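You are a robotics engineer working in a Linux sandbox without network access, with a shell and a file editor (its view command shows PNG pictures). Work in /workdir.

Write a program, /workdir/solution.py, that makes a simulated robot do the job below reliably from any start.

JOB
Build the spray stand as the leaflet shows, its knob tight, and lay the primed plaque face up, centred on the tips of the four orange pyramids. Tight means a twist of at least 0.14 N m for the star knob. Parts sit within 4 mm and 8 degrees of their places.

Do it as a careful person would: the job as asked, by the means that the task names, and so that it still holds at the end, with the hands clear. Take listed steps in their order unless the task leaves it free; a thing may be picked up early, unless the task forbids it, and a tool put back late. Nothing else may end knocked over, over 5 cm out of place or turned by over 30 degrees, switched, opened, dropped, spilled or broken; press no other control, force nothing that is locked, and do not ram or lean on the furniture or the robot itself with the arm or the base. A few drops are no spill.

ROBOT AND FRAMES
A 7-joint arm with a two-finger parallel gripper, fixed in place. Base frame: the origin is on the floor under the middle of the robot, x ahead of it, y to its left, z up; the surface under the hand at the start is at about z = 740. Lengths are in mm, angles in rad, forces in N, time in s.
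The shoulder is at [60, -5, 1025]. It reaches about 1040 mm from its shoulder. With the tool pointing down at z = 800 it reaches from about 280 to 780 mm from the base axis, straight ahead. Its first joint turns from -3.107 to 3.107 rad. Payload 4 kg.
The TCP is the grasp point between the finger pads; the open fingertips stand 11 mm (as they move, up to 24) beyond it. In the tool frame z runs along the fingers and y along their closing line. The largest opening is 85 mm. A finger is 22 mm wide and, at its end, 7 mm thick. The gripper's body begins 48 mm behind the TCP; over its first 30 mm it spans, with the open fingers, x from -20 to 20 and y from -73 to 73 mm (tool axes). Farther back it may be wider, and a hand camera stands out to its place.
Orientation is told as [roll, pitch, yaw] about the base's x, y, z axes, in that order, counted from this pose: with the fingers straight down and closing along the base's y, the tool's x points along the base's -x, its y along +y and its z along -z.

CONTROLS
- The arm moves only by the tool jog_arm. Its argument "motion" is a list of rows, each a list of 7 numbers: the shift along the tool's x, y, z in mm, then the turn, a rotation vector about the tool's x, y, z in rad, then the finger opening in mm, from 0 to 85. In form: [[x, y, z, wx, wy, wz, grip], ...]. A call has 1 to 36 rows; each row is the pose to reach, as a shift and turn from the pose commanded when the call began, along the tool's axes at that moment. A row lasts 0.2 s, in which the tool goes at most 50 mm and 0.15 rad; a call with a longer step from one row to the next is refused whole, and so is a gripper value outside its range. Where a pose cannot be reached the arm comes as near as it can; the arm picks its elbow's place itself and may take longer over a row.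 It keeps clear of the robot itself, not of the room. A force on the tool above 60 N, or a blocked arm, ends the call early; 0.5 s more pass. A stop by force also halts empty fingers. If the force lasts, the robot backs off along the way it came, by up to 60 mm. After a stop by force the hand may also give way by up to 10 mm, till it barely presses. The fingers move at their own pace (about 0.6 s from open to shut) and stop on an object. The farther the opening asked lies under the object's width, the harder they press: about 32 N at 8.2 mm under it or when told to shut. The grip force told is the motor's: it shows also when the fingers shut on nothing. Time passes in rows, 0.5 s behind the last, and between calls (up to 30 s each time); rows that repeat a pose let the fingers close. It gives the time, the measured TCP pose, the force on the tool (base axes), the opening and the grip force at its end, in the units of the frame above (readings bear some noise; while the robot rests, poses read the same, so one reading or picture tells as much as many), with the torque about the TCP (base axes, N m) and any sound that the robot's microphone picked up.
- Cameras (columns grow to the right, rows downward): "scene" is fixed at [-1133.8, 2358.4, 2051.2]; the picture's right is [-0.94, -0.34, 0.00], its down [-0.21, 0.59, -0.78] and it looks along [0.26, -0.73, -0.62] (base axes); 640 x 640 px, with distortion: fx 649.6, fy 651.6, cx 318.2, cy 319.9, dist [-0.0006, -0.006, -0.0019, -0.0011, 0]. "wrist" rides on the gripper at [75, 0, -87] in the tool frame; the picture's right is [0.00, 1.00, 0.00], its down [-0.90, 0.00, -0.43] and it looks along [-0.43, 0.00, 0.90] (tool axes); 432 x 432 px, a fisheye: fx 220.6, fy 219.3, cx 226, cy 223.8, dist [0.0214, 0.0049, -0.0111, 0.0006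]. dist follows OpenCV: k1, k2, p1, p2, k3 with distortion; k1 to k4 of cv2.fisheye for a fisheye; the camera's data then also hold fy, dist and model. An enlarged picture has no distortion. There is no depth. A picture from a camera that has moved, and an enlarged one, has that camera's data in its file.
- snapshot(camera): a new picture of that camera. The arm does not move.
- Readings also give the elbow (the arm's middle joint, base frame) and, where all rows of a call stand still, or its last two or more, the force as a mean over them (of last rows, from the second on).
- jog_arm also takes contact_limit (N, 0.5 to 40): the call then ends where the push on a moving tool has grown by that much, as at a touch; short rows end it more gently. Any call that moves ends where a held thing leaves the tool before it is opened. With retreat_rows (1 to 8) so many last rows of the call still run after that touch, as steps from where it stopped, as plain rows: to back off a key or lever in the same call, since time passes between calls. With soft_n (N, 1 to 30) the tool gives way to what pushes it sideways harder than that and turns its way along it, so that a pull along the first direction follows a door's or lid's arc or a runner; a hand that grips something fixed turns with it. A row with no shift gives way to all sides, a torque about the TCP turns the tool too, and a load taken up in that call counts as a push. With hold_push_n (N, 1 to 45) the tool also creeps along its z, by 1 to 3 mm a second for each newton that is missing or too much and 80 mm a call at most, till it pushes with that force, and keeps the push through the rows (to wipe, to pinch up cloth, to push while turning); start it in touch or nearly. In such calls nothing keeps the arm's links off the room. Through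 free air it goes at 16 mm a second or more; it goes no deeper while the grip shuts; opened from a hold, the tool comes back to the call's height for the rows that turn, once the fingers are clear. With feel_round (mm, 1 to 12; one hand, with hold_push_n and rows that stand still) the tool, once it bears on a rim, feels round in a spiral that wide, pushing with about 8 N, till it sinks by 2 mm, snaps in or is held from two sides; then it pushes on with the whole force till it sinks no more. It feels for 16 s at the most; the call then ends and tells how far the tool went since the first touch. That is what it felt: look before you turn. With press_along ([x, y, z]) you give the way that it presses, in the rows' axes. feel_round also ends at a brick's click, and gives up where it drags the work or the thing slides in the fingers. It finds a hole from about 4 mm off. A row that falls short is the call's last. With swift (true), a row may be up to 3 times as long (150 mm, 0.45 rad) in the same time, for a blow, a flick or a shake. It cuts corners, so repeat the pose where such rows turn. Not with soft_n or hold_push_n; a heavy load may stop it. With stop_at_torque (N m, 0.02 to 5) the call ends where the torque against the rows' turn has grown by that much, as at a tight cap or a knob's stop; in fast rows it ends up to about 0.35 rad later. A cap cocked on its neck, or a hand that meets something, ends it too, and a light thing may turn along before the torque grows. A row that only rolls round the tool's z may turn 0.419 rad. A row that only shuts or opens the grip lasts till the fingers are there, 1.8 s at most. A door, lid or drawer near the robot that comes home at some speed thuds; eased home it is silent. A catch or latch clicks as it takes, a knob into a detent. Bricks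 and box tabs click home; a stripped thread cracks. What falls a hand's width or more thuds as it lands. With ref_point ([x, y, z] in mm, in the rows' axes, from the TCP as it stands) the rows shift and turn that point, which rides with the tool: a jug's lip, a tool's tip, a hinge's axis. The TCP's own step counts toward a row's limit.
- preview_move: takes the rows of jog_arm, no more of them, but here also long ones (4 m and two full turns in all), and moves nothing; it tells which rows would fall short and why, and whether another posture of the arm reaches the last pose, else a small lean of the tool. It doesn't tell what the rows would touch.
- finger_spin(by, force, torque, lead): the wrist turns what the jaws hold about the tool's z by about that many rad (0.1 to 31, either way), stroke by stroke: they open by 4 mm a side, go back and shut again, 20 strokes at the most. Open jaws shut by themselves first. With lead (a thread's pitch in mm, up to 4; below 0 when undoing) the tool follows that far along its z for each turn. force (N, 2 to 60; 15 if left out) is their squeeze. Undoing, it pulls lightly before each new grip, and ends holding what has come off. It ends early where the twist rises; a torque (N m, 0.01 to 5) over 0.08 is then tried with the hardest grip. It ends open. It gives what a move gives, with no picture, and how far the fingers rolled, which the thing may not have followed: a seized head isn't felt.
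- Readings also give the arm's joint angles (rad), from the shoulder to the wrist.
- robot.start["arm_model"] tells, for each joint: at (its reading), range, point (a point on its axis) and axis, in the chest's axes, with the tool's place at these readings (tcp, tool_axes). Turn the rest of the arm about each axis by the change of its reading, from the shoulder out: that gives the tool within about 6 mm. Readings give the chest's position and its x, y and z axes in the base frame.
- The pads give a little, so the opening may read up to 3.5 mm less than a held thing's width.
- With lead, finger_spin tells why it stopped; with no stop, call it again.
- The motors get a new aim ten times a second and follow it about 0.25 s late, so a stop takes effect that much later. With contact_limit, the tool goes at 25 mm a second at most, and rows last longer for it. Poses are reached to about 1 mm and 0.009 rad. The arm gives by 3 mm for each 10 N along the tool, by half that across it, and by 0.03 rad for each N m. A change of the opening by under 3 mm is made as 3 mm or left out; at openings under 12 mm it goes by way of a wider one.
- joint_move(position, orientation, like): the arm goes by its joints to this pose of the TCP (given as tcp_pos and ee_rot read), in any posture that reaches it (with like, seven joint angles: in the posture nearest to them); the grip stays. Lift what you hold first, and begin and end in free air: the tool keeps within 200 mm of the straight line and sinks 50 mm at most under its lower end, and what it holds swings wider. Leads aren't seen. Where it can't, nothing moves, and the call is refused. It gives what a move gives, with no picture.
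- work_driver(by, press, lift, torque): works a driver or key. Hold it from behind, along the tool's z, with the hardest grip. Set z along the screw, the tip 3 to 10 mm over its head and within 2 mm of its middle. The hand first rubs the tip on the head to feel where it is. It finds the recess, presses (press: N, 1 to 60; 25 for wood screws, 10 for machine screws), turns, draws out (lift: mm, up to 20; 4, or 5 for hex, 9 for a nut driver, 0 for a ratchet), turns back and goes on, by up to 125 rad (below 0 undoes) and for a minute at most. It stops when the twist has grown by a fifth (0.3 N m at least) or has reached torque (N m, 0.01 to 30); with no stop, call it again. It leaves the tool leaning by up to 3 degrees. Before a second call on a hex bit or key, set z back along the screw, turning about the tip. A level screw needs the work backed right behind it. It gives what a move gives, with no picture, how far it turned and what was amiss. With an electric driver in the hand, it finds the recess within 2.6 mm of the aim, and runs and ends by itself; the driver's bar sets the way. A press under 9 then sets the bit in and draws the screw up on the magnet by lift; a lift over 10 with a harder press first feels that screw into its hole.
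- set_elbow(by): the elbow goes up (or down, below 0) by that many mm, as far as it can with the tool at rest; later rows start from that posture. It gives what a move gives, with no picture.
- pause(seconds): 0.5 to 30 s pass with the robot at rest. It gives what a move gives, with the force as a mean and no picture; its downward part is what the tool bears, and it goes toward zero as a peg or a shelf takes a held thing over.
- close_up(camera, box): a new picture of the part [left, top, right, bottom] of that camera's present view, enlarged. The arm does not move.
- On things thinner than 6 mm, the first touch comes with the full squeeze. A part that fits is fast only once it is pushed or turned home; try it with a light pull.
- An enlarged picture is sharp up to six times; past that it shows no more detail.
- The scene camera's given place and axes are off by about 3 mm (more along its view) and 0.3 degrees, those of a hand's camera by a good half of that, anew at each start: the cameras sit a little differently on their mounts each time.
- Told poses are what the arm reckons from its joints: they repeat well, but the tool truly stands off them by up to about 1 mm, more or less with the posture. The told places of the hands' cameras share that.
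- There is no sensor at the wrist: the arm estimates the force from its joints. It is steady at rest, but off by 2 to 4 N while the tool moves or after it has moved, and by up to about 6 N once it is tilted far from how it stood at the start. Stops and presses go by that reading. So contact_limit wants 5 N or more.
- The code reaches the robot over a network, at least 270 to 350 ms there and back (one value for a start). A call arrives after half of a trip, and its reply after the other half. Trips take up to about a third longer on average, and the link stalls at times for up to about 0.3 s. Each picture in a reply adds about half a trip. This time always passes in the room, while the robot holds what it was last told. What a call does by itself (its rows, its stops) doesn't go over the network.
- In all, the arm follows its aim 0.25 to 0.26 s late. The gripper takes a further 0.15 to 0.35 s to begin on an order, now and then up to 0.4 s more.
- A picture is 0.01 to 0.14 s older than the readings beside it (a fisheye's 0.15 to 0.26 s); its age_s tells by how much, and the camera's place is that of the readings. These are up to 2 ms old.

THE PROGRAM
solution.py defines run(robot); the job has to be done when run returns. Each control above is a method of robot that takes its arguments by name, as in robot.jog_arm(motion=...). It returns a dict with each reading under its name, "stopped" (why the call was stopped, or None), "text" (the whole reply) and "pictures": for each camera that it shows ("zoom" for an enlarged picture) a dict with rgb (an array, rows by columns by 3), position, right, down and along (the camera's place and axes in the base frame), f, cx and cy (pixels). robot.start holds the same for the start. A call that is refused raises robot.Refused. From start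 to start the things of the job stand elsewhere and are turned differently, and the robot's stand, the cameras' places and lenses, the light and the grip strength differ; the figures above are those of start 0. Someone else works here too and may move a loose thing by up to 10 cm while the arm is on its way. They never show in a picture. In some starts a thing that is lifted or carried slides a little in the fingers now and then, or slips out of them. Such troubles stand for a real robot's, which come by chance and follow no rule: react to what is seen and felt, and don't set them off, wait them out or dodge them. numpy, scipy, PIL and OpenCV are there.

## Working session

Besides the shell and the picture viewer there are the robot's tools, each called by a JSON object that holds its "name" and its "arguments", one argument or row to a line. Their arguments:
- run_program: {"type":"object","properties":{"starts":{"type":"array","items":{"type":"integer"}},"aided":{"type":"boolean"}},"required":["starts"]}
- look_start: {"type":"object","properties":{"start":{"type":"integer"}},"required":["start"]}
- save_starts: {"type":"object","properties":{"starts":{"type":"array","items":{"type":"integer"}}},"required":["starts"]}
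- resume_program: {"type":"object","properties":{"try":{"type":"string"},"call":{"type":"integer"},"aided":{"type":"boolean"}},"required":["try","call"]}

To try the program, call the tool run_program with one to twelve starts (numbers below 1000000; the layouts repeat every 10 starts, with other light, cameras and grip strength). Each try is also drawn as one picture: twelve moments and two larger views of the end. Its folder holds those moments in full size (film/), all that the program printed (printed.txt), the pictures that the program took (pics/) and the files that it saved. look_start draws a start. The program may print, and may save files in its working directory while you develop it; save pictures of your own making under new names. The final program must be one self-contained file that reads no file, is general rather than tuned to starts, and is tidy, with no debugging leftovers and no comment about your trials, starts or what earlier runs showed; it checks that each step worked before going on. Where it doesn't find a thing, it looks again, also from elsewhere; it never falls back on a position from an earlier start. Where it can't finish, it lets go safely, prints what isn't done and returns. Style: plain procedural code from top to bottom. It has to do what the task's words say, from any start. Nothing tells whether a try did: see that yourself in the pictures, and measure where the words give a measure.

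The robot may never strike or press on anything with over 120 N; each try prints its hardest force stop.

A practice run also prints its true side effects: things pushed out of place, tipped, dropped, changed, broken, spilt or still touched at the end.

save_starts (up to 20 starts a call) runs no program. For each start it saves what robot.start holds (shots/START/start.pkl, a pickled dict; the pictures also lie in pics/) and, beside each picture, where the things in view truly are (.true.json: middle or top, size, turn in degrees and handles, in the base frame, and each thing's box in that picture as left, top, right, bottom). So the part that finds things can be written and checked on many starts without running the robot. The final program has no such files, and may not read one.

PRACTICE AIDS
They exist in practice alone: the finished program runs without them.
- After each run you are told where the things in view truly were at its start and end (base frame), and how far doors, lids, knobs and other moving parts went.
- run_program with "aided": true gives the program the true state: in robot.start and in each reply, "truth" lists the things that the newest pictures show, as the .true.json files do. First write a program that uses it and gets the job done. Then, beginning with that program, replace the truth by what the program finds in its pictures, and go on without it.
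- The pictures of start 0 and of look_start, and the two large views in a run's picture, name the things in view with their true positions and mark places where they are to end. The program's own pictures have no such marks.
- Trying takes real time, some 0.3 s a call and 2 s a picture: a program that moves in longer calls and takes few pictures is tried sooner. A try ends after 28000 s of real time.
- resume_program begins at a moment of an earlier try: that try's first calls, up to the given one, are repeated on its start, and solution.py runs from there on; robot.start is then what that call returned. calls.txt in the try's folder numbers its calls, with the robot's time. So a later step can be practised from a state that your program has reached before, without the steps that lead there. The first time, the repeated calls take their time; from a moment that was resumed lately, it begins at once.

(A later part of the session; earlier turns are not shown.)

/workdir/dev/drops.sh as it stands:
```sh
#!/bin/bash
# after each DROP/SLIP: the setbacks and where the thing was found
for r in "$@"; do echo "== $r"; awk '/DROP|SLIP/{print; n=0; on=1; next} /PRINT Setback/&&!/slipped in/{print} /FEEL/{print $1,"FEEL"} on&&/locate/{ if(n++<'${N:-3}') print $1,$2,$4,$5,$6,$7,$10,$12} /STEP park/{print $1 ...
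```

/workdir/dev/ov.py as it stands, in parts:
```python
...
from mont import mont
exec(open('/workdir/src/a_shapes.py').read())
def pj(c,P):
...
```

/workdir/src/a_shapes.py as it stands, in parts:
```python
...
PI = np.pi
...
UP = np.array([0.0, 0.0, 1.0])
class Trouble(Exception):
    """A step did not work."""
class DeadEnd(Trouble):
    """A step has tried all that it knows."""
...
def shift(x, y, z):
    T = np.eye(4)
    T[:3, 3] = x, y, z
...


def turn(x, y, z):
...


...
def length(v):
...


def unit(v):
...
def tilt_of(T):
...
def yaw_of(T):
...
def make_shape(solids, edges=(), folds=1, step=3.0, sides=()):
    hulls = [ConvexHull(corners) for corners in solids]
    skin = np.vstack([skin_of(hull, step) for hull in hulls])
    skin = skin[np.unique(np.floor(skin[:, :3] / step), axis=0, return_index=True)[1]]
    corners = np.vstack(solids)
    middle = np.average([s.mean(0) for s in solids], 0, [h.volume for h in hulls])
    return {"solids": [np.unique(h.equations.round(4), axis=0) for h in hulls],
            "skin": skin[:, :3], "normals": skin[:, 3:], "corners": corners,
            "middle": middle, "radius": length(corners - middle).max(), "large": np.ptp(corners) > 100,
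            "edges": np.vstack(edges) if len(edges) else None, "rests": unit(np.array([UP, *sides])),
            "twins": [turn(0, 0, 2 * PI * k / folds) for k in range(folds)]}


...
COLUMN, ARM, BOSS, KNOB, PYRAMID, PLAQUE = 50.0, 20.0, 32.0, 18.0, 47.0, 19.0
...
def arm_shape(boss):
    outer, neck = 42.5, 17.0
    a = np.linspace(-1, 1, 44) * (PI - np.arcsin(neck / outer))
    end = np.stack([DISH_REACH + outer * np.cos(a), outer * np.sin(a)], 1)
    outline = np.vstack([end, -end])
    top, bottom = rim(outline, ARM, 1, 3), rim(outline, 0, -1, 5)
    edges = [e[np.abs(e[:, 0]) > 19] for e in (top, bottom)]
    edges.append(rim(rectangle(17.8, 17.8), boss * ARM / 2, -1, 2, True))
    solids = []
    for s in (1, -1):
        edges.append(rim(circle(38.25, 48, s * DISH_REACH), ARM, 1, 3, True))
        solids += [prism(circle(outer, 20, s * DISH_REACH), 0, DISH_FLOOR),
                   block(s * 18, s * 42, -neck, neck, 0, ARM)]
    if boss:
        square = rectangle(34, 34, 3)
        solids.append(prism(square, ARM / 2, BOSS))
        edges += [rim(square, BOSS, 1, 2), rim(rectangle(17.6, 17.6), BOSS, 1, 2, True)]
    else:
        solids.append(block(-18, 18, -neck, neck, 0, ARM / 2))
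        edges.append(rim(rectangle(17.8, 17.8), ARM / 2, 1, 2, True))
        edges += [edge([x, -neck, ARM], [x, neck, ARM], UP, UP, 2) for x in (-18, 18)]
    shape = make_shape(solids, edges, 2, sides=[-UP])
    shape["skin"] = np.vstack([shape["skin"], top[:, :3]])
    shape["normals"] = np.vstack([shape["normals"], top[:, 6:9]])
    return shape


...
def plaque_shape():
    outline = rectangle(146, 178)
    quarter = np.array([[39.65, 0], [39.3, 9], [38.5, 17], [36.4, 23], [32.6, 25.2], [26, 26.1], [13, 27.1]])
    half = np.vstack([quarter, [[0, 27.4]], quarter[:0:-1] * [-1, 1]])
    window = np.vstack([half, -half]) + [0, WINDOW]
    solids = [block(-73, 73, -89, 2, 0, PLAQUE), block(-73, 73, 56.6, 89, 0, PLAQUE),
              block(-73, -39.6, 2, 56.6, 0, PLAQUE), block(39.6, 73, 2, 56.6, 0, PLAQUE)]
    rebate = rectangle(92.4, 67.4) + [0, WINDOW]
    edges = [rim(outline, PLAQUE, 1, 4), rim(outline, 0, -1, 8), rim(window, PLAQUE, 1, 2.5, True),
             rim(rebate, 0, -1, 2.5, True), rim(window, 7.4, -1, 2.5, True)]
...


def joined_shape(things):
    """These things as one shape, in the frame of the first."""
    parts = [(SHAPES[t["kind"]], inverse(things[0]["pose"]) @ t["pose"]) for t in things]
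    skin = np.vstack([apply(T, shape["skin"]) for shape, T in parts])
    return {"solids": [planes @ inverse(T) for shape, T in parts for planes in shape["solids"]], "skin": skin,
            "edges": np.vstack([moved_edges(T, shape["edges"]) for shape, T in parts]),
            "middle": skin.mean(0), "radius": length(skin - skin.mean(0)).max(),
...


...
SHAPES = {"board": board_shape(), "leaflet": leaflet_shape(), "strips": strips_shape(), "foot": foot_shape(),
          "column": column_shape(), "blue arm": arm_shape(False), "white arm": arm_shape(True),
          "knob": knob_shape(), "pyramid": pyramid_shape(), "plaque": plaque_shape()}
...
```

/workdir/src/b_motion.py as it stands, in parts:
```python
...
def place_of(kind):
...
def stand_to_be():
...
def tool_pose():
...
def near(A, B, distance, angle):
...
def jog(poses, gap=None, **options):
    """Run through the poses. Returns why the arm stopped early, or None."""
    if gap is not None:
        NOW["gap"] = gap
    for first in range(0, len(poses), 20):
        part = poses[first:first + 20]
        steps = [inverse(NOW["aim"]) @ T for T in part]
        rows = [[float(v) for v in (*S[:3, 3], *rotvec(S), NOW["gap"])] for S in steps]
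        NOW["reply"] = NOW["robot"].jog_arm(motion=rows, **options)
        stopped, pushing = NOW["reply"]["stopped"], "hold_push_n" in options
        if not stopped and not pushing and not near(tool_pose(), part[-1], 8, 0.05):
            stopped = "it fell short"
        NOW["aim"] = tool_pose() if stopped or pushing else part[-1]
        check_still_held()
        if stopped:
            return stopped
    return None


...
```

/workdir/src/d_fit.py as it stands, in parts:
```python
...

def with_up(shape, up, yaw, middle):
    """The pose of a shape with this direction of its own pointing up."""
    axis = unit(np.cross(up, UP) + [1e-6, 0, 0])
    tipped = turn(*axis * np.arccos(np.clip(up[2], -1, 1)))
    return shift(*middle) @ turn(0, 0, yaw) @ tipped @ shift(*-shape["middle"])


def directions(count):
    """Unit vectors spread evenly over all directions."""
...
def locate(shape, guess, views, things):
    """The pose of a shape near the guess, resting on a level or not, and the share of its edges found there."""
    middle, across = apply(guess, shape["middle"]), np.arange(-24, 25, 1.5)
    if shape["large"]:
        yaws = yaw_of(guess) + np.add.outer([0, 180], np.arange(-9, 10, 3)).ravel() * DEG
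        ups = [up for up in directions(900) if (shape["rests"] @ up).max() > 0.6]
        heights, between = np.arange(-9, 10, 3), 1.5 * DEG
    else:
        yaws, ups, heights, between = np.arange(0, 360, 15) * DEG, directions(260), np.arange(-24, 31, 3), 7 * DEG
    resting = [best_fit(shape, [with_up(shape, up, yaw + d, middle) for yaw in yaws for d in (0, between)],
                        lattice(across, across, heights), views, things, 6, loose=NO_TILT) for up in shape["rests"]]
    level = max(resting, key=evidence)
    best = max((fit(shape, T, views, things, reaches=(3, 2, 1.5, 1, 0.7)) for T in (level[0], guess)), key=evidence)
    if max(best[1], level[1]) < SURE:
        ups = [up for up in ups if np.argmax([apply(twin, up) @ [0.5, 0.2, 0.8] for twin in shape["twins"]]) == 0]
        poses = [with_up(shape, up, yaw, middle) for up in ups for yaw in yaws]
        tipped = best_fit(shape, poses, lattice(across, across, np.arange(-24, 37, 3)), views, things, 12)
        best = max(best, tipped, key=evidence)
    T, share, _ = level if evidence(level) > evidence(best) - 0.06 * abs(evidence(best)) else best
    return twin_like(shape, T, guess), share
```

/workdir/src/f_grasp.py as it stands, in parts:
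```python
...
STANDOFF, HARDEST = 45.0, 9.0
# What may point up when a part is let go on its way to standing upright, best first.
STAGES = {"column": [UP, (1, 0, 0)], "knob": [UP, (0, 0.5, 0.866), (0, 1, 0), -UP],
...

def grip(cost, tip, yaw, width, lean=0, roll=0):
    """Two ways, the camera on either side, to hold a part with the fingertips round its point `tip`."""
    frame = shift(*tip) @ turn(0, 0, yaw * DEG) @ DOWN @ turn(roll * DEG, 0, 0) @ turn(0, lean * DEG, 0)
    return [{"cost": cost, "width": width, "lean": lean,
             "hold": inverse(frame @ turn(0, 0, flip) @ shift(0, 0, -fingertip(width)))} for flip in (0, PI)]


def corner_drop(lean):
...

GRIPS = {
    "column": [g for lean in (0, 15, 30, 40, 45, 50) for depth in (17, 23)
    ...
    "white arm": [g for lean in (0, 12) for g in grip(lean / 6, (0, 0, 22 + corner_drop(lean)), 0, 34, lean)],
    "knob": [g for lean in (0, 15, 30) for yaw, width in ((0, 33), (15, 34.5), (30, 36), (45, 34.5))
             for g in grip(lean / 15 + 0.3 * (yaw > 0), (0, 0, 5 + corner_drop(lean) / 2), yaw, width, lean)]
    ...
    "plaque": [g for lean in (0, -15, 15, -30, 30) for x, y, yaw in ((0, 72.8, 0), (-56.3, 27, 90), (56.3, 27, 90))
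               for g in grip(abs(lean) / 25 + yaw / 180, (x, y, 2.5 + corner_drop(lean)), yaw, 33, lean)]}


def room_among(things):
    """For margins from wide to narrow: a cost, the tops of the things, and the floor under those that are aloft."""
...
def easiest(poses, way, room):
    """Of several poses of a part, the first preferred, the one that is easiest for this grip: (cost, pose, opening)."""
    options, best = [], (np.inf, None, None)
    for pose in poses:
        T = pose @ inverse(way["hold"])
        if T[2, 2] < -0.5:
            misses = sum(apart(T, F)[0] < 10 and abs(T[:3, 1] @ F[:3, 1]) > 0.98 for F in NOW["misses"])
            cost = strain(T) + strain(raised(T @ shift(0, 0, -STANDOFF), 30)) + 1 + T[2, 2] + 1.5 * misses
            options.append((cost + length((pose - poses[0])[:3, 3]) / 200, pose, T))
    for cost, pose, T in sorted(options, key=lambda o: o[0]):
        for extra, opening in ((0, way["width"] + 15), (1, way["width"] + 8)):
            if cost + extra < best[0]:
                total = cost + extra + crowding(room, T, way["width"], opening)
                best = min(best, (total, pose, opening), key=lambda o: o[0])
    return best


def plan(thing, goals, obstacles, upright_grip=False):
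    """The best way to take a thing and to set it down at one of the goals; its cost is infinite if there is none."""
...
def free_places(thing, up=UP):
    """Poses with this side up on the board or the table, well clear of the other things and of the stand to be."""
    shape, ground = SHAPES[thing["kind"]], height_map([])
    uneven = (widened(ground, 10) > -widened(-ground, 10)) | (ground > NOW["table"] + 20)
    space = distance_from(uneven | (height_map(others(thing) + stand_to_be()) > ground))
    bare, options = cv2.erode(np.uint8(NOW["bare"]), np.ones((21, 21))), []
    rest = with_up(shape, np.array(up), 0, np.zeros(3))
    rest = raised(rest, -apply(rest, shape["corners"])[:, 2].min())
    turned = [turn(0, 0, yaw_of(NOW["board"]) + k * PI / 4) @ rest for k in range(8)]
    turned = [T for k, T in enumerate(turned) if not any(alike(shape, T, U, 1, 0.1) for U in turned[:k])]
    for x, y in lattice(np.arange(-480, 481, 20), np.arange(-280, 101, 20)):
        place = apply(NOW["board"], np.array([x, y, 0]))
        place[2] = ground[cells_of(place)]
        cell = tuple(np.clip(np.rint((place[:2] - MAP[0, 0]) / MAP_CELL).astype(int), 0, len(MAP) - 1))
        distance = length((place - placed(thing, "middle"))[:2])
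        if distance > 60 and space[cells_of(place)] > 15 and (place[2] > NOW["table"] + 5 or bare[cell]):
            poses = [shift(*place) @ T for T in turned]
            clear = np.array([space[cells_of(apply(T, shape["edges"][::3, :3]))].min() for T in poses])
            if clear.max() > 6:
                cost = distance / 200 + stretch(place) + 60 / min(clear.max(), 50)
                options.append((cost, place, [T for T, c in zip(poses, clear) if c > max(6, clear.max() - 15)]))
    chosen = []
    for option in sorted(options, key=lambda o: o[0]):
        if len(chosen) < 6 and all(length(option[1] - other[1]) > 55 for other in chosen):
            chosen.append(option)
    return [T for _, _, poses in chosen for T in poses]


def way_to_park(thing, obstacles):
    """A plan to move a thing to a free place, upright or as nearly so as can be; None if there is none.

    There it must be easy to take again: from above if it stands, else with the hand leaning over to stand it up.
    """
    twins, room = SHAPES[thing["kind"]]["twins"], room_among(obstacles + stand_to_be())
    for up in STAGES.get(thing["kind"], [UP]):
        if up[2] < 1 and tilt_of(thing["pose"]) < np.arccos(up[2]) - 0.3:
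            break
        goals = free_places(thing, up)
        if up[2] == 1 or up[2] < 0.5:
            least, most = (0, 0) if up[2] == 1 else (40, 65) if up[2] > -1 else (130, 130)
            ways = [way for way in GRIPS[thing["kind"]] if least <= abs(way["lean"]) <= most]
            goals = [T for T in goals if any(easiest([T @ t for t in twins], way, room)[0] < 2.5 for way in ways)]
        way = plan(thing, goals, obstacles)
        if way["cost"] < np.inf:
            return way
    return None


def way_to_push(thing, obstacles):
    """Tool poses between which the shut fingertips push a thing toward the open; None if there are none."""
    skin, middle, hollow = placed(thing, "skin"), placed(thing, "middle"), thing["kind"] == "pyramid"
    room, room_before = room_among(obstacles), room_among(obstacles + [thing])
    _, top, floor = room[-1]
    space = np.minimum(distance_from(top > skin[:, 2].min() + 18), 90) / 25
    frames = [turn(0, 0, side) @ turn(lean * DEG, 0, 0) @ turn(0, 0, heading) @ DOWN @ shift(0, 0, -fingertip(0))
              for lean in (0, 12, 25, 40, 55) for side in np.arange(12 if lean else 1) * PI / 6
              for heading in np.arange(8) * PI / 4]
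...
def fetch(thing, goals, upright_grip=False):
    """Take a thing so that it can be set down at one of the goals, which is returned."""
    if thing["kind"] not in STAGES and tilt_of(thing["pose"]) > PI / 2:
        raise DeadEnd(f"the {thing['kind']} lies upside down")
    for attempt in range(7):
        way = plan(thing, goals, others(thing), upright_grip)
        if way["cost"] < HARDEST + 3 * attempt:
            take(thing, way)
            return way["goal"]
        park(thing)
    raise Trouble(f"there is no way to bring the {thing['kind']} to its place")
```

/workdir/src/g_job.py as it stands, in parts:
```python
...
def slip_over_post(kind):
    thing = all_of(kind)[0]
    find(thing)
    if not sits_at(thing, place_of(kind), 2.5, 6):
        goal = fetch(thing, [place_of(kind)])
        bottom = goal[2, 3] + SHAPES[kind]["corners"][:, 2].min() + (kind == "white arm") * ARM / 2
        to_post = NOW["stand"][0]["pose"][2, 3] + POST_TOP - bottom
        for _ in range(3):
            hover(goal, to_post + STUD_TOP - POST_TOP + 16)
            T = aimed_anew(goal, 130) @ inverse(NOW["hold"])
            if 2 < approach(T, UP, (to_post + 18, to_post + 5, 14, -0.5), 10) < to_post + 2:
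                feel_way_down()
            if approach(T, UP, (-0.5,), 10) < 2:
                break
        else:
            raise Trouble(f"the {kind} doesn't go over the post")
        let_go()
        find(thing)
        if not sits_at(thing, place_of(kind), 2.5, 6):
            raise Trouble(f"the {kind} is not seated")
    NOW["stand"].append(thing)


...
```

{"name": "run_program", "arguments": {
  "starts": [50,51,52,53,54,55,56,57,58,59]
}}

```text
start 50: the program ran to its end; ended at 753 s after 308 calls; force stops 0; side effects: none; picture: runs/030_start50/film.png
truly, at the start (base frame, mm): square column middle [512.0, -385.0, 780.0], turned 33.0 degrees; blue cross arm middle [627.0, 205.0, 765.0], turned 0.0 degrees; white cross arm middle [627.0, 320.0, 771.0], turned 0.0 degrees; orange pyramid middle [552.0, 108.0, 778.0], turned 120.0 degrees; orange pyramid middle [448.0, -72.0, 767.0], turned 117.0 degrees; orange pyramid middle [766.0, -223.0, 778.0], turned -58.0 degrees; orange pyramid middle [690.0, 74.0, 778.0], turned 121.0 degrees; primed plaque middle [672.0, -360.0, 784.0], turned -90.0 degrees; star knob middle [431.0, -427.0, 749.0], turned 26.0 degrees; stand foot middle [627.0, -50.0, 807.0], turned -90.0 degrees; spray kit board middle [627.0, -50.0, 757.0], turned -90.0 degrees
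truly, at the end (base frame, mm): blue cross arm middle [628.0, -50.0, 825.0], turned -45.0 degrees; white cross arm middle [627.0, -49.0, 831.0], turned 45.0 degrees; orange pyramid middle [678.0, 7.0, 853.0], turned 150.0 degrees; orange pyramid middle [574.0, -101.0, 853.0], turned 30.0 degrees; orange pyramid middle [687.0, -112.0, 853.0], turned -90.0 degrees; primed plaque middle [628.0, -48.0, 886.0], turned -90.0 degrees; star knob middle [627.0, -50.0, 856.0], turned -86.0 degrees; stand foot middle [627.0, -50.0, 807.0], turned -90.0 degrees; spray kit board middle [627.0, -50.0, 757.0], turned -90.0 degrees
Done: the stand is built, its knob is tight and the plaque lies on the pyramids.

start 51: the program ran to its end; ended at 331 s after 173 calls; force stops 0; side effects: none; picture: runs/030_start51/film.png
truly, at the start (base frame, mm): square column middle [416.0, -354.0, 765.0], turned -171.0 degrees; blue cross arm middle [627.0, 205.0, 765.0], turned 0.0 degrees; white cross arm middle [627.0, 320.0, 771.0], turned 0.0 degrees; orange pyramid middle [552.0, 108.0, 778.0], turned 120.0 degrees; orange pyramid middle [512.0, -47.0, 778.0], turned -174.0 degrees; orange pyramid middle [709.0, -222.0, 778.0], turned 15.0 degrees; orange pyramid middle [747.0, -63.0, 778.0], turned -157.0 degrees; primed plaque middle [672.0, -360.0, 784.0], turned -90.0 degrees; star knob middle [436.0, -277.0, 749.0], turned 95.0 degrees; stand foot middle [627.0, -50.0, 807.0], turned -90.0 degrees; spray kit board middle [627.0, -50.0, 757.0], turned -90.0 degrees
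truly, at the end (base frame, mm): square column middle [627.0, -49.0, 790.0], turned 135.0 degrees; blue cross arm middle [665.0, 3.0, 775.0], turned -58.0 degrees; white cross arm middle [627.0, 320.0, 771.0], turned 0.0 degrees; orange pyramid middle [552.0, 108.0, 778.0], turned 120.0 degrees; orange pyramid middle [392.0, 426.0, 764.0], turned -75.0 degrees; orange pyramid middle [709.0, -222.0, 778.0], turned 15.0 degrees; orange pyramid middle [383.0, -425.0, 764.0], turned 90.0 degrees; primed plaque middle [672.0, -360.0, 784.0], turned -90.0 degrees; star knob middle [436.0, -277.0, 749.0], turned 95.0 degrees; stand foot middle [627.0, -50.0, 807.0], turned -90.0 degrees; spray kit board middle [627.0, -50.0, 757.0], turned -90.0 degrees
Setback: the blue arm slipped in the fingers.
Setback: the blue arm lies upside down.
Setback: the blue arm lies upside down.
Setback: the blue arm lies upside down.
Setback: the blue arm lies upside down.
Not done: the blue arm, the white arm, the knob, the pyramids, the plaque could not be put in place.

start 52: the program ran to its end; ended at 755 s after 319 calls; force stops 0; side effects: none; picture: runs/030_start52/film.png
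truly, at the start (base frame, mm): square column middle [472.0, -624.0, 757.0], turned 9.0 degrees; blue cross arm middle [627.0, 105.0, 765.0], turned 0.0 degrees; white cross arm middle [627.0, 220.0, 771.0], turned 0.0 degrees; orange pyramid middle [552.0, 8.0, 778.0], turned 120.0 degrees; orange pyramid middle [408.0, -301.0, 763.0], turned 175.0 degrees; orange pyramid middle [773.0, -232.0, 776.0], turned 127.0 degrees; orange pyramid middle [757.0, -42.0, 778.0], turned -161.0 degrees; primed plaque middle [672.0, -460.0, 784.0], turned -90.0 degrees; star knob middle [424.0, -417.0, 749.0], turned -27.0 degrees
truly, at the end (base frame, mm): square column middle [627.0, -150.0, 790.0], turned -45.0 degrees; blue cross arm middle [628.0, -150.0, 825.0], turned -46.0 degrees; white cross arm middle [628.0, -150.0, 831.0], turned 45.0 degrees; orange pyramid middle [565.0, -93.0, 853.0], turned 150.0 degrees; orange pyramid middle [678.0, -207.0, 853.0], turned 150.0 degrees; orange pyramid middle [566.0, -207.0, 853.0], turned 150.0 degrees; orange pyramid middle [679.0, -93.0, 853.0], turned 150.0 degrees; primed plaque middle [629.0, -149.0, 886.0], turned -90.0 degrees; star knob middle [627.0, -150.0, 856.0], turned -88.0 degrees; stand foot middle [627.0, -150.0, 807.0], turned -90.0 degrees; spray kit board middle [627.0, -150.0, 757.0], turned -90.0 degrees
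Done: the stand is built, its knob is tight and the plaque lies on the pyramids.

start 53: the program ran to its end; ended at 733 s after 312 calls; force stops 0; side effects: none; picture: runs/030_start53/film.png
truly, at the start (base frame, mm): square column middle [490.0, -262.0, 780.0], turned -36.0 degrees; blue cross arm middle [627.0, 205.0, 765.0], turned 0.0 degrees; white cross arm middle [627.0, 320.0, 771.0], turned 0.0 degrees; orange pyramid middle [552.0, 108.0, 778.0], turned 120.0 degrees; orange pyramid middle [497.0, 16.0, 778.0], turned -2.0 degrees; orange pyramid middle [659.0, -198.0, 778.0], turned -103.0 degrees; orange pyramid middle [697.0, 83.0, 778.0], turned -39.0 degrees; primed plaque middle [672.0, -360.0, 784.0], turned -90.0 degrees; star knob middle [452.0, -334.0, 752.0], turned 70.0 degrees; stand foot middle [627.0, -50.0, 807.0], turned -90.0 degrees; spray kit board middle [627.0, -50.0, 757.0], turned -90.0 degrees
truly, at the end (base frame, mm): blue cross arm middle [628.0, -49.0, 825.0], turned -45.0 degrees; white cross arm middle [627.0, -50.0, 831.0], turned 45.0 degrees; orange pyramid middle [574.0, -111.0, 853.0], turned -90.0 degrees; orange pyramid middle [687.0, -112.0, 853.0], turned -90.0 degrees; orange pyramid middle [687.0, 1.0, 853.0], turned -90.0 degrees; primed plaque middle [629.0, -49.0, 886.0], turned -90.0 degrees; star knob middle [627.0, -50.0, 856.0], turned -167.0 degrees; stand foot middle [627.0, -50.0, 807.0], turned -90.0 degrees; spray kit board middle [627.0, -50.0, 757.0], turned -90.0 degrees
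Done: the stand is built, its knob is tight and the plaque lies on the pyramids.

start 54: the program ran to its end; ended at 809 s after 334 calls; force stops 0; side effects: none; picture: runs/030_start54/film.png
truly, at the start (base frame, mm): square column middle [505.0, -440.0, 780.0], turned -54.0 degrees; blue cross arm middle [627.0, 55.0, 765.0], turned 0.0 degrees; white cross arm middle [627.0, 170.0, 771.0], turned 0.0 degrees; orange pyramid middle [552.0, -42.0, 778.0], turned 120.0 degrees; orange pyramid middle [457.0, -223.0, 774.0], turned 66.0 degrees; orange pyramid middle [663.0, -330.0, 778.0], turned -108.0 degrees; orange pyramid middle [734.0, -54.0, 778.0], turned -121.0 degrees; primed plaque middle [672.0, -510.0, 784.0], turned -90.0 degrees; star knob middle [457.0, -521.0, 757.0], turned 109.0 degrees; stand foot middle [627.0, -200.0, 807.0], turned -90.0 degrees; spray kit board middle [627.0, -200.0, 757.0], turned -90.0 degrees
truly, at the end (base frame, mm): blue cross arm middle [627.0, -200.0, 825.0], turned -45.0 degrees; white cross arm middle [628.0, -200.0, 831.0], turned 46.0 degrees; orange pyramid middle [565.0, -145.0, 853.0], turned 150.0 degrees; orange pyramid middle [679.0, -258.0, 853.0], turned 150.0 degrees; orange pyramid middle [575.0, -263.0, 853.0], turned -91.0 degrees; orange pyramid middle [678.0, -143.0, 853.0], turned 149.0 degrees; primed plaque middle [628.0, -201.0, 886.0], turned -90.0 degrees; star knob middle [627.0, -200.0, 856.0], turned 31.0 degrees; stand foot middle [627.0, -200.0, 807.0], turned -90.0 degrees; spray kit board middle [627.0, -200.0, 757.0], turned -90.0 degrees
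Setback: the arm stopped on its way: it fell short.
Done: the stand is built, its knob is tight and the plaque lies on the pyramids.

start 55: the program ran to its end; ended at 806 s after 354 calls; force stops 0; side effects: none; picture: runs/030_start55/film.png
truly, at the start (base frame, mm): square column middle [424.0, -335.0, 757.0], turned 110.0 degrees; blue cross arm middle [627.0, 255.0, 765.0], turned 0.0 degrees; white cross arm middle [627.0, 370.0, 771.0], turned 0.0 degrees; orange pyramid middle [552.0, 158.0, 778.0], turned 120.0 degrees; orange pyramid middle [504.0, 25.0, 778.0], turned -104.0 degrees; orange pyramid middle [752.0, -157.0, 778.0], turned 21.0 degrees; orange pyramid middle [762.0, -27.0, 778.0], turned -90.0 degrees; primed plaque middle [672.0, -310.0, 784.0], turned -90.0 degrees; star knob middle [523.0, -435.0, 753.0], turned -9.0 degrees; stand foot middle [627.0, 0.0, 807.0], turned -90.0 degrees; spray kit board middle [627.0, 0.0, 757.0], turned -90.0 degrees
truly, at the end (base frame, mm): blue cross arm middle [627.0, 1.0, 825.0], turned -45.0 degrees; white cross arm middle [626.0, 0.0, 831.0], turned 45.0 degrees; orange pyramid middle [563.0, -55.0, 853.0], turned 150.0 degrees; orange pyramid middle [573.0, 53.0, 853.0], turned -90.0 degrees; orange pyramid middle [686.0, -50.0, 853.0], turned 30.0 degrees; orange pyramid middle [687.0, 52.0, 853.0], turned -89.0 degrees; primed plaque middle [628.0, 1.0, 886.0], turned -90.0 degrees; star knob middle [627.0, 0.0, 856.0], turned -29.0 degrees; stand foot middle [627.0, 0.0, 807.0], turned -90.0 degrees; spray kit board middle [627.0, 0.0, 757.0], turned -90.0 degrees
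Setback: the white arm is not where it was.
Done: the stand is built, its knob is tight and the plaque lies on the pyramids.

start 56: the program ran to its end; ended at 724 s after 309 calls; force stops 0; side effects: none; picture: runs/030_start56/film.png
truly, at the start (base frame, mm): square column middle [438.0, -304.0, 765.0], turned -166.0 degrees; blue cross arm middle [627.0, 205.0, 765.0], turned 0.0 degrees; white cross arm middle [627.0, 320.0, 771.0], turned 0.0 degrees; orange pyramid middle [552.0, 108.0, 778.0], turned 120.0 degrees; orange pyramid middle [410.0, -105.0, 763.0], turned 141.0 degrees; orange pyramid middle [771.0, -84.0, 778.0], turned -81.0 degrees; orange pyramid middle [689.0, 70.0, 778.0], turned -75.0 degrees; primed plaque middle [672.0, -360.0, 784.0], turned -90.0 degrees; star knob middle [453.0, -436.0, 753.0], turned 88.0 degrees
truly, at the end (base frame, mm): blue cross arm middle [628.0, -50.0, 825.0], turned -45.0 degrees; white cross arm middle [627.0, -50.0, 831.0], turned 45.0 degrees; orange pyramid middle [565.0, 7.0, 853.0], turned 150.0 degrees; orange pyramid middle [574.0, -100.0, 853.0], turned 30.0 degrees; orange pyramid middle [687.0, -111.0, 853.0], turned -90.0 degrees; orange pyramid middle [686.0, 2.0, 853.0], turned -90.0 degrees; primed plaque middle [629.0, -50.0, 886.0], turned -90.0 degrees; star knob middle [627.0, -50.0, 856.0], turned -147.0 degrees; stand foot middle [627.0, -50.0, 807.0], turned -90.0 degrees; spray kit board middle [627.0, -50.0, 757.0], turned -90.0 degrees
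Done: the stand is built, its knob is tight and the plaque lies on the pyramids.

start 57: the program ran to its end; ended at 771 s after 351 calls; force stops 0; side effects: none; picture: runs/030_start57/film.png
truly, at the start (base frame, mm): square column middle [410.0, -478.0, 757.0], turned -119.0 degrees; blue cross arm middle [627.0, 105.0, 765.0], turned 0.0 degrees; white cross arm middle [627.0, 220.0, 771.0], turned 0.0 degrees; orange pyramid middle [552.0, 8.0, 778.0], turned 120.0 degrees; orange pyramid middle [509.0, -108.0, 778.0], turned 15.0 degrees; orange pyramid middle [742.0, -277.0, 778.0], turned -167.0 degrees; orange pyramid middle [596.0, -269.0, 778.0], turned -148.0 degrees; primed plaque middle [672.0, -460.0, 784.0], turned -90.0 degrees; star knob middle [449.0, -373.0, 749.0], turned -50.0 degrees; stand foot middle [627.0, -150.0, 807.0], turned -90.0 degrees; spray kit board middle [627.0, -150.0, 757.0], turned -90.0 degrees
truly, at the end (base frame, mm): blue cross arm middle [628.0, -150.0, 825.0], turned -45.0 degrees; white cross arm middle [627.0, -151.0, 831.0], turned 45.0 degrees; orange pyramid middle [678.0, -94.0, 853.0], turned 150.0 degrees; orange pyramid middle [574.0, -89.0, 853.0], turned 30.0 degrees; orange pyramid middle [678.0, -206.0, 853.0], turned 150.0 degrees; orange pyramid middle [564.0, -206.0, 853.0], turned 150.0 degrees; primed plaque middle [627.0, -150.0, 886.0], turned -90.0 degrees; star knob middle [627.0, -150.0, 856.0], turned 33.0 degrees; stand foot middle [627.0, -150.0, 807.0], turned -90.0 degrees; spray kit board middle [627.0, -150.0, 757.0], turned -90.0 degrees
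Done: the stand is built, its knob is tight and the plaque lies on the pyramids.

start 58: the program ran to its end; ended at 774 s after 325 calls; force stops 0; side effects: none; picture: runs/030_start58/film.png
truly, at the start (base frame, mm): square column middle [27.0, -643.0, 765.0], turned -111.0 degrees; blue cross arm middle [553.0, -405.0, 765.0], turned -45.0 degrees; white cross arm middle [634.0, -323.0, 771.0], turned -45.0 degrees; orange pyramid middle [431.0, -420.0, 778.0], turned 75.0 degrees; orange pyramid middle [161.0, -596.0, 778.0], turned 89.0 degrees; orange pyramid middle [435.0, -695.0, 778.0], turned -136.0 degrees; orange pyramid middle [507.0, -497.0, 778.0], turned 146.0 degrees; primed plaque middle [185.0, -836.0, 784.0], turned -135.0 degrees; star knob middle [17.0, -724.0, 764.0], turned -159.0 degrees; stand foot middle [373.0, -585.0, 807.0], turned -135.0 degrees; spray kit board middle [373.0, -585.0, 757.0], turned -135.0 degrees
truly, at the end (base frame, mm): blue cross arm middle [373.0, -585.0, 825.0], turned -90.0 degrees; white cross arm middle [372.0, -585.0, 831.0], turned 0.0 degrees; orange pyramid middle [369.0, -499.0, 853.0], turned 105.0 degrees; orange pyramid middle [370.0, -660.0, 853.0], turned 105.0 degrees; orange pyramid middle [291.0, -590.0, 853.0], turned -135.0 degrees; orange pyramid middle [449.0, -581.0, 853.0], turned 105.0 degrees; primed plaque middle [373.0, -585.0, 886.0], turned -135.0 degrees; star knob middle [373.0, -585.0, 856.0], turned 26.0 degrees; stand foot middle [373.0, -585.0, 807.0], turned -135.0 degrees; spray kit board middle [373.0, -585.0, 757.0], turned -135.0 degrees
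Done: the stand is built, its knob is tight and the plaque lies on the pyramids.

start 59: the program ran to its end; ended at 383 s after 191 calls; force stops 0; side effects: none; picture: runs/030_start59/film.png
truly, at the start (base frame, mm): square column middle [152.0, -520.0, 765.0], turned -80.0 degrees; blue cross arm middle [624.0, -334.0, 765.0], turned -45.0 degrees; white cross arm middle [705.0, -253.0, 771.0], turned -45.0 degrees; orange pyramid middle [502.0, -349.0, 778.0], turned 75.0 degrees; orange pyramid middle [341.0, -353.0, 767.0], turned 77.0 degrees; orange pyramid middle [458.0, -673.0, 778.0], turned -135.0 degrees; orange pyramid middle [572.0, -459.0, 778.0], turned 24.0 degrees; primed plaque middle [256.0, -765.0, 784.0], turned -135.0 degrees; star knob middle [149.0, -715.0, 764.0], turned -7.0 degrees; stand foot middle [443.0, -514.0, 807.0], turned -135.0 degrees; spray kit board middle [443.0, -514.0, 757.0], turned -135.0 degrees
truly, at the end (base frame, mm): square column middle [443.0, -514.0, 790.0], turned -180.0 degrees; blue cross arm middle [531.0, -507.0, 774.0], turned -92.0 degrees; white cross arm middle [705.0, -253.0, 771.0], turned -45.0 degrees; orange pyramid middle [502.0, -349.0, 778.0], turned 75.0 degrees; orange pyramid middle [341.0, -353.0, 767.0], turned 77.0 degrees; orange pyramid middle [77.0, -549.0, 764.0], turned -90.0 degrees; orange pyramid middle [599.0, -457.0, 778.0], turned 24.0 degrees; primed plaque middle [256.0, -765.0, 784.0], turned -135.0 degrees; star knob middle [149.0, -715.0, 764.0], turned -7.0 degrees; stand foot middle [443.0, -514.0, 807.0], turned -135.0 degrees; spray kit board middle [443.0, -514.0, 757.0], turned -135.0 degrees
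Setback: the pyramid slipped in the fingers.
Setback: the blue arm slipped in the fingers.
Setback: the blue arm lies upside down.
Setback: the blue arm lies upside down.
Setback: the blue arm lies upside down.
Setback: the blue arm lies upside down.
Not done: the blue arm, the white arm, the knob, the pyramids, the plaque could not be put in place.
```

```bash
cd /workdir; N=3 dev/drops.sh runs/030_start5[1459]; for s in 51 59; do grep -B7 -A1 "SLIP" runs/030_start$s/log.txt | cut -c1-170; done; grep -B5 -A3 "fell short" runs/030_start54/log.txt | cut -c1-170; grep -c FEEL runs/030*/log.txt
```

```text
== runs/030_start51
154 park ['pyramid']
195 park ['pyramid']
  248 SLIP at [628.0, -49.7, 915.3] gap 23.6 stopped in row 17: the held thing left the tool; the commanded pose is now the measur
263 v022_locate_blue_arm 0.13 [629.4 -46.3 829.9 122.9 180.0]
277 v023_locate_blue_arm 0.29 [640.4 -20.5 784.7 143.6 180.0]
302 v024_locate_blue_arm 0.76 [665.0 2.1 784.8 -137.5 180.0]
  324 PRINT Setback: the blue arm lies upside down. [call 172]
  324 PRINT Setback: the blue arm lies upside down. [call 172]
  324 PRINT Setback: the blue arm lies upside down. [call 172]
  324 PRINT Setback: the blue arm lies upside down. [call 172]
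== runs/030_start54
213 park ['pyramid']
333 FEEL
  370 PRINT Setback: the arm stopped on its way: it fell short. [call 186]
== runs/030_start55
171 park ['pyramid']
  255 PRINT Setback: the white arm is not where it was. [call 141]
337 park ['knob']
410 FEEL
== runs/030_start59
162 park ['pyramid']
199 park ['pyramid']
  217 SLIP at [593.5, -394.5, 829.9] gap 0.0 stopped in row 7: the held thing left the tool; the commanded pose is now the measure
232 v019_locate_white_arm 0.91 [704.1 -253.4 754.6 134.9 0.0]
241 v020_locate_blue_arm 0.89 [622.8 -334.5 755.1 134.9 0.0]
249 v021_locate_pyramid 0.30 [592.7 -425.5 755.1 -36.3 0.7]
  295 SLIP at [441.6, -515.0, 901.9] gap 0.0 stopped in row 19: the held thing left the tool; the commanded pose is now the measur
313 v025_locate_blue_arm 0.18 [445.9 -511.8 830.9 -101.9 175.2]
328 v026_locate_blue_arm 0.10 [445.5 -504.5 780.7 -97.1 180.0]
352 v027_locate_blue_arm 0.87 [530.1 -507.4 783.5 -163.0 175.3]
  374 PRINT Setback: the blue arm lies upside down. [call 190]
  374 PRINT Setback: the blue arm lies upside down. [call 190]
  374 PRINT Setback: the blue arm lies upside down. [call 190]
  374 PRINT Setback: the blue arm lies upside down. [call 190]
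  232 plan blue arm [627.0 204.5 754.6 | yaw -0.2 tilt 0.0] cost 1.20 lean 0 w 34 49 49 goal [627.5 -50.0 814.9 | yaw -45.2 tilt 0.0] 0.1s
  240   jog 1 None {'contact_limit': 8} err [0.2 0.7 1.8] F [0.6, 0.4, -0.7] gap 48.6 None
  240 v021_near_blue_arm share 0.90 [627.2 205.4 755.0 | yaw -0.2 tilt 0.0] d [0.2 0.9 0. ] rot [-0.   0.  -0.1] n 1 
  242   jog 2 None {'contact_limit': 8} err [-0.4  1.3  2.1] F [0.4, -1.3, 1.6] gap 48.6 None
  244   jog 2 None {'contact_limit': 8} err [-0.3  1.1  1.7] F [1.3, -0.9, 0.5] gap 48.6 None
  245   jog 2 None {'contact_limit': 8} err [-0.8  0.9  1.7] F [0.8, -2.1, 1.8] gap 48.6 None
  246   jog 2 0 {} err [-0.7  1.   2.2] F [0.8, -1.6, 1.3] gap 33.8 None
  248 SLIP at [628.0, -49.7, 915.3] gap 23.6 stopped in row 17: the held thing left the tool; the commanded pose is now the measured one
  252 PRINT Setback: the blue arm slipped in the fingers. [call 135]
  199 plan pyramid [567.5 -464.7 755.9 | yaw 23.6 tilt 0.0] cost 0.27 lean 0 w 30 45 45 goal [598.5 -20.2 740.2 | yaw -90.1 tilt 0.0] 0.1s
  208   jog 1 None {'contact_limit': 8} err [-0.1  0.3 -1.6] F [1.1, -0.1, 2.2] gap 45.2 None
  208 v018_near_pyramid share 0.85 [567.8 -464.3 755.9 | yaw -96.5 tilt 0.0] d [ 0.4  0.3 -0. ] rot [-0. -0. -0.] n 1 
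  210   jog 2 None {'contact_limit': 8} err [-0.3  0.2 -1.2] F [0.9, -0.5, 2.6] gap 45.2 None
  212   jog 2 None {'contact_limit': 8} err [-0.8 -0.3 -1. ] F [0.2, 1.1, 1.7] gap 45.2 None
  213   jog 2 None {'contact_limit': 8} err [-0.6 -0.1 -1. ] F [0.6, 0.8, 2.0] gap 45.2 None
  215   jog 2 0 {} err [-0.2 -0.1 -0.3] F [-0.2, -0.1, 2.9] gap 29.6 None
  217 SLIP at [593.5, -394.5, 829.9] gap 0.0 stopped in row 7: the held thing left the tool; the commanded pose is now the measured one
  219 PRINT Setback: the pyramid slipped in the fingers. [call 113]
--
  279 plan blue arm [622.8 -334.5 755.1 | yaw 134.9 tilt 0.0] cost 1.20 lean 0 w 34 49 49 goal [442.2 -514.8 815.7 | yaw -89.7 tilt 0.0] 0.1s
  286   jog 1 None {'contact_limit': 8} err [-0.5  0.   0.1] F [-0.3, 1.2, 2.1] gap 49.6 None
  286 v024_near_blue_arm share 0.92 [622.8 -334.2 755.2 | yaw -45.1 tilt 0.0] d [0.  0.3 0. ] rot [ 0.  0. -0.] n 1 
  288   jog 2 None {'contact_limit': 8} err [-0.3  0.4 -1.1] F [-0.1, 0.1, 1.6] gap 49.6 None
  290   jog 2 None {'contact_limit': 8} err [-0.1  0.5 -0.2] F [-0.9, 0.7, 2.3] gap 49.6 None
  292   jog 2 None {'contact_limit': 8} err [ 0.2  0.4 -0.4] F [-0.6, 0.5, 0.7] gap 49.6 None
  294   jog 2 0 {} err [0.2 0.2 0. ] F [-0.6, 1.3, 1.1] gap 33.9 None
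  295 SLIP at [441.6, -515.0, 901.9] gap 0.0 stopped in row 19: the held thing left the tool; the commanded pose is now the measured one
  300 PRINT Setback: the blue arm slipped in the fingers. [call 155]
  352   jog 1 None {'contact_limit': 10} err [1.2 0.4 0.2] F [-5.4, 2.7, 10.6] gap 34.0 None
  354   jog 2 49 {} err [1.2 0.6 0.2] F [-0.9, -0.4, 2.8] gap 48.8 None
  362 v028_locate_white_arm share 0.86 [628.2 -199.8 814.7 | yaw 45.8 tilt 0.0] d [ 0.3  0.2 -0.1] rot [ 0.  -0.   0.2] n 4 2s
  362 ==== STEP screw_on_knob [] after call 185
  362 plan knob [464.7 -521.1 751.9 | yaw 3.8 tilt 57.9] cost 2.86 lean 0 w 34.5 49.5 49.5 goal [626.9 -200.1 847.1 | yaw 29.9 tilt 0.0] 0.7s
  370   jog 19 None {} err [ 6.7 -6.4 -5.4] F [-0.2, 2.3, 2.0] gap 48.8 it fell short
  370 PRINT Setback: the arm stopped on its way: it fell short. [call 186]
  370 ==== STEP screw_on_knob [] after call 186
  370 plan knob [464.7 -521.1 751.9 | yaw 3.8 tilt 57.9] cost 2.86 lean 0 w 34.5 49.5 49.5 goal [626.9 -200.1 847.1 | yaw 29.9 tilt 0.0] 0.2s
  374   jog 1 None {'contact_limit': 8} err [-0.4  0.5 -0.5] F [-0.1, 2.2, 1.4] gap 48.8 None
runs/030_start50/log.txt:1
runs/030_start51/log.txt:0
runs/030_start52/log.txt:1
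runs/030_start53/log.txt:1
runs/030_start54/log.txt:1
runs/030_start55/log.txt:1
runs/030_start56/log.txt:1
runs/030_start57/log.txt:0
runs/030_start58/log.txt:1
runs/030_start59/log.txt:0
```

```bash
cd /workdir; cp -r src /tmp/src_030; python3 - <<'E'
def sub(p,old,new,n=1):
    s=open(p).read(); assert s.count(old)==n,(p,old,s.count(old)); open(p,'w').write(s.replace(old,new))
a='src/a_shapes.py'
sub(a,'''            "middle": middle, "radius": length(corners - middle).max(), "large": np.ptp(corners) > 100,
''','''            "middle": middle, "radius": length(corners - middle).max(), "large": np.ptp(corners) > 100,
            "axis": np.eye(3)[np.ptp(corners[:, :2], axis=0).argmax()],
''')
sub(a,'make_shape(solids, edges, 2, sides=[-UP])','make_shape(solids, edges, 2, sides=[(0, 1, 0), -UP])')
sub(a,'''    return dict(make_shape(solids, edges, sides=[-UP]), middle=np.array([0, 0, PLAQUE / 2]))
''','''    shape = make_shape(solids, edges, sides=[(1, 0, 0), (-1, 0, 0), -UP])
    return dict(shape, middle=np.array([0, 0, PLAQUE / 2]))
''')
sub(a,'''            "large": True, "twins": [np.eye(4), turn(0, 0, PI)], "rests": UP[None]}''','''            "large": True, "axis": np.eye(3)[0], "twins": [np.eye(4), turn(0, 0, PI)], "rests": UP[None]}''')
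d='src/d_fit.py'
sub(d,'''def with_up(shape, up, yaw, middle):
    """The pose of a shape with this direction of its own pointing up."""
    axis = unit(np.cross(up, UP) + [1e-6, 0, 0])
    tipped = turn(*axis * np.arccos(np.clip(up[2], -1, 1)))
    return shift(*middle) @ turn(0, 0, yaw) @ tipped @ shift(*-shape["middle"])
''','''def heading_of(shape, T):
    x, y = T[:2, :3] @ shape["axis"]
    return np.arctan2(y, x)


def with_up(shape, up, heading, middle):
    """The pose of a shape with this direction of its own pointing up, and its long axis at this heading."""
    tipped = turn(*unit(np.cross(up, UP) + [1e-6, 0, 0]) * np.arccos(np.clip(up[2], -1, 1)))
    return shift(*middle) @ turn(0, 0, heading - heading_of(shape, tipped)) @ tipped @ shift(*-shape["middle"])
''')
sub(d,'yaws = yaw_of(guess) + np.add.outer','yaws = heading_of(shape, guess) + np.add.outer')
sub(d,'''        ups = [up for up in directions(900) if (shape["rests"] @ up).max() > 0.6]
''','''        ups = [up for up in directions(900) if abs(up @ guess[2, :3]) > 0.8 and (shape["rests"] @ up).max() > 0.3]
''')
b='src/b_motion.py'
sub(b,'near(tool_pose(), part[-1], 8, 0.05)','near(tool_pose(), part[-1], 12, 0.06)')
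f='src/f_grasp.py'
s=open(f).read()
i=s.index("# What may point up when"); j=s.index("def grip(")
s=s[:i]+'''# The stages by which a part is brought upright, from the last one back: what of it points up
# as it is let go, and the leans of the grips by which it must then be easy to take again.
ARM_STAGES = [(UP, [0]), ((0, 0.707, 0.707), []), ((0, 0.996, -0.087), [0]), (-UP, [180])]
STAGES = {"column": [(UP, [0]), ((1, 0, 0), [40, 45, 50])], "blue arm": ARM_STAGES, "white arm": ARM_STAGES,
          "knob": [(UP, [0]), ((0, 0.5, 0.866), []), ((0, 1, 0), [45, 60]), (-UP, [130])],
          "pyramid": [(UP, [0]), ((0.375, 0, 0.927), []), (SHAPES["pyramid"]["rests"][1], [-65])],
          "plaque": [(UP, [0]), ((1, 0, 0), [45, -45]), ((-1, 0, 0), [45, -45]), (-UP, [135, -135])]}


'''+s[j:]
i=s.index("GRIPS = {"); j=s.index('    "knob": [g for lean')
s=s[:i]+'''def arm_grips(top, under, leans):
    """Across the middle from above or below, beside the middle, or across the thickness of an arm on its side."""
    return ([g for lean in leans for g in grip(lean / 8, (0, 0, top + corner_drop(lean)), 0, 34, lean)]
            + grip(3, (27, 0, 4), 0, 34) + grip(2, (0, 0, under), 0, 34, 180) + grip(3, (27, 0, 15), 0, 34, 180)
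            + [g for side in (1, -1) for g in grip(4, (27, 0, 9.5), 0, 36, 180, 15 * side)
               + grip(2, (33, 0, ARM / 2), 0, ARM, 0, 90 * side)])


GRIPS = {
    "column": [g for lean in (0, 15, 30, 40, 45, 50) for depth in (17, 23)
               for g in grip(lean / 25 + (depth == 17) * lean / 60, (0, 0, COLUMN / 2 - depth), 0, 34, lean)]
    + grip(2, (-8, 0, 0), 0, 34, 90),
    "blue arm": arm_grips(2.5, 14, (0, 15, 30)),
    "white arm": arm_grips(22, 24, (0, 12)),
'''+s[j:]
s=s.replace('''(x, y, 2.5 + corner_drop(lean)), yaw, 33, lean)]}''','''(x, y, 2.5 + corner_drop(lean)), yaw, 33, lean)]
    + [g for lean, z in ((45, 10.3), (-45, 10.3), (135, 9.5), (-135, 9.5), (180, 16.5))
       for g in grip(3, (0, 72.8, z), 0, 33, lean)]}''')
s=s.replace("if T[2, 2] < -0.5:","if T[2, 2] < -0.05:")
i=s.index("def way_to_park"); j=s.index("def way_to_push")
s=s[:i]+'''def way_to_park(thing, obstacles):
    """A plan to move a thing to a free place, upright or as nearly so as can be; None if there is none."""
    kind, room = thing["kind"], room_among(obstacles + stand_to_be())
    for up, leans in STAGES[kind]:
        if up[2] < 1 and tilt_of(thing["pose"]) < np.arccos(up[2]) - 0.3:
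            break
        ways = [way for way in GRIPS[kind] if way["lean"] in leans]
        goals = [T for T in free_places(thing, up) if not ways or any(
            easiest([T @ twin for twin in SHAPES[kind]["twins"]], way, room)[0] < 2.5 for way in ways)]
        way = plan(thing, goals, obstacles)
        if way["cost"] < np.inf:
            return way
    return None


'''+s[j:]
s=s.replace('''    if thing["kind"] not in STAGES and tilt_of(thing["pose"]) > PI / 2:
        raise DeadEnd(f"the {thing['kind']} lies upside down")
''','')
s=s.replace('''k * PI / 4) @ rest for k in range(8)]''','''k * PI / 4) @ rest
              for k in np.arange(0, 8, 0.5 if shape["large"] else 1)]''')
s=s.replace("if len(chosen) < 6 and","if len(chosen) < (24 if shape[\"large\"] else 6) and")
open(f,'w').write(s)
sub('src/g_job.py','''            raise Trouble(f"the {kind} is not seated")
''','''            raise Trouble(f"the {kind} is not seated")
    thing["pose"] = shift(*(place_of(kind) - thing["pose"])[:3, 3]) @ thing["pose"]
''')
E
cat dev/t_plan.py
```

```text
exec(open('/workdir/dev/lib.py').read())
D=calibrated()
def setup(d):
    b=[t for t in d['truth'] if t['kind']=='board'][0]; B=shift(*b['centre'][:2],755)@turn(0,0,b['yaw']*DEG)
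    NOW.update(table=740.,board=B,held=None,misses=[],fixtures=[{"kind": "board", "pose": B},{"kind": "leaflet", "pose": B @ shift(0, 190, -15)}],things=[])
    for c in d['close']:
        T=true_pose(c['truth'],c['kind'])
        if c['truth']['tilt']: T=locate(SHAPES[c['kind']],c['guess'],c['views'],[])[0]
        NOW['things'].append(dict(kind=c['kind'],pose=T,known=True))
    NOW['stand']=all_of('foot'); NOW['bare']=from_above(d['survey'],'wood',0)>0.5
    NOW['fixtures'].append(dict(kind='strips',pose=all_of('plaque')[0]['pose']))
def show(tag,w): return '%s %.1f'%(tag,w['cost'])+('' if w['cost']==np.inf else ' l%d'%w['lean'])
OUT=[]
def take(thing,way): OUT.append(show(thing['kind'][:3],way)); NOW['taken']=thing
def set_down(goal,in_dish=False):
    t=NOW['taken']; t['pose']=goal
    if 0.1<tilt_of(goal)<0.6: t['pose']=shift(*goal[:3,3])@turn(0,0,yaw_of(goal)); t['pose']=raised(t['pose'],-headroom(height_map([]),t['pose'],SHAPES[t['kind']]['corners']))
    if not aloft(t) and t['kind']!='column' or t['kind']=='column' and apart(goal,place_of('column'))[0]>60: OUT[-1]='PARK '+OUT[-1]+str(apply(inverse(NOW['board']),goal[:3,3]).round().astype(int).tolist()).replace(' ','')
def push(t,a,b):
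    run=(b-a)[:3,3]; OUT.append('PUSH %s %s tilt%.0f'%(t['kind'][:3],(NOW['board'][:3,:3].T@run).round().astype(int)[:2],np.arccos(-a[2,2])/DEG)); t['pose']=shift(*run-10*unit(run))@t['pose']
    gap=headroom(height_map([]),t['pose'],SHAPES[t['kind']]['corners']); t['pose']=raised(t['pose'],-gap*(gap<20))
def mount(k):
    t=all_of(k)[0]; set_down(fetch(t,[place_of(k)@turn(0,0,a*DEG) for a in ((0,20,40) if k=='knob' else (0,))],upright_grip=k=='knob')); NOW['stand'].append(t)
if __name__=='__main__':
  for d in D[2:]:
    setup(d); OUT.clear(); t0=time.time()
    for k in PLACES:
        if 'arm' in k: clear_room()
        mount(k)
    set_pyramids(); lay_plaque()
    print(d['name'][-2:],' | '.join(OUT),'%.0fs'%(time.time()-t0))
```

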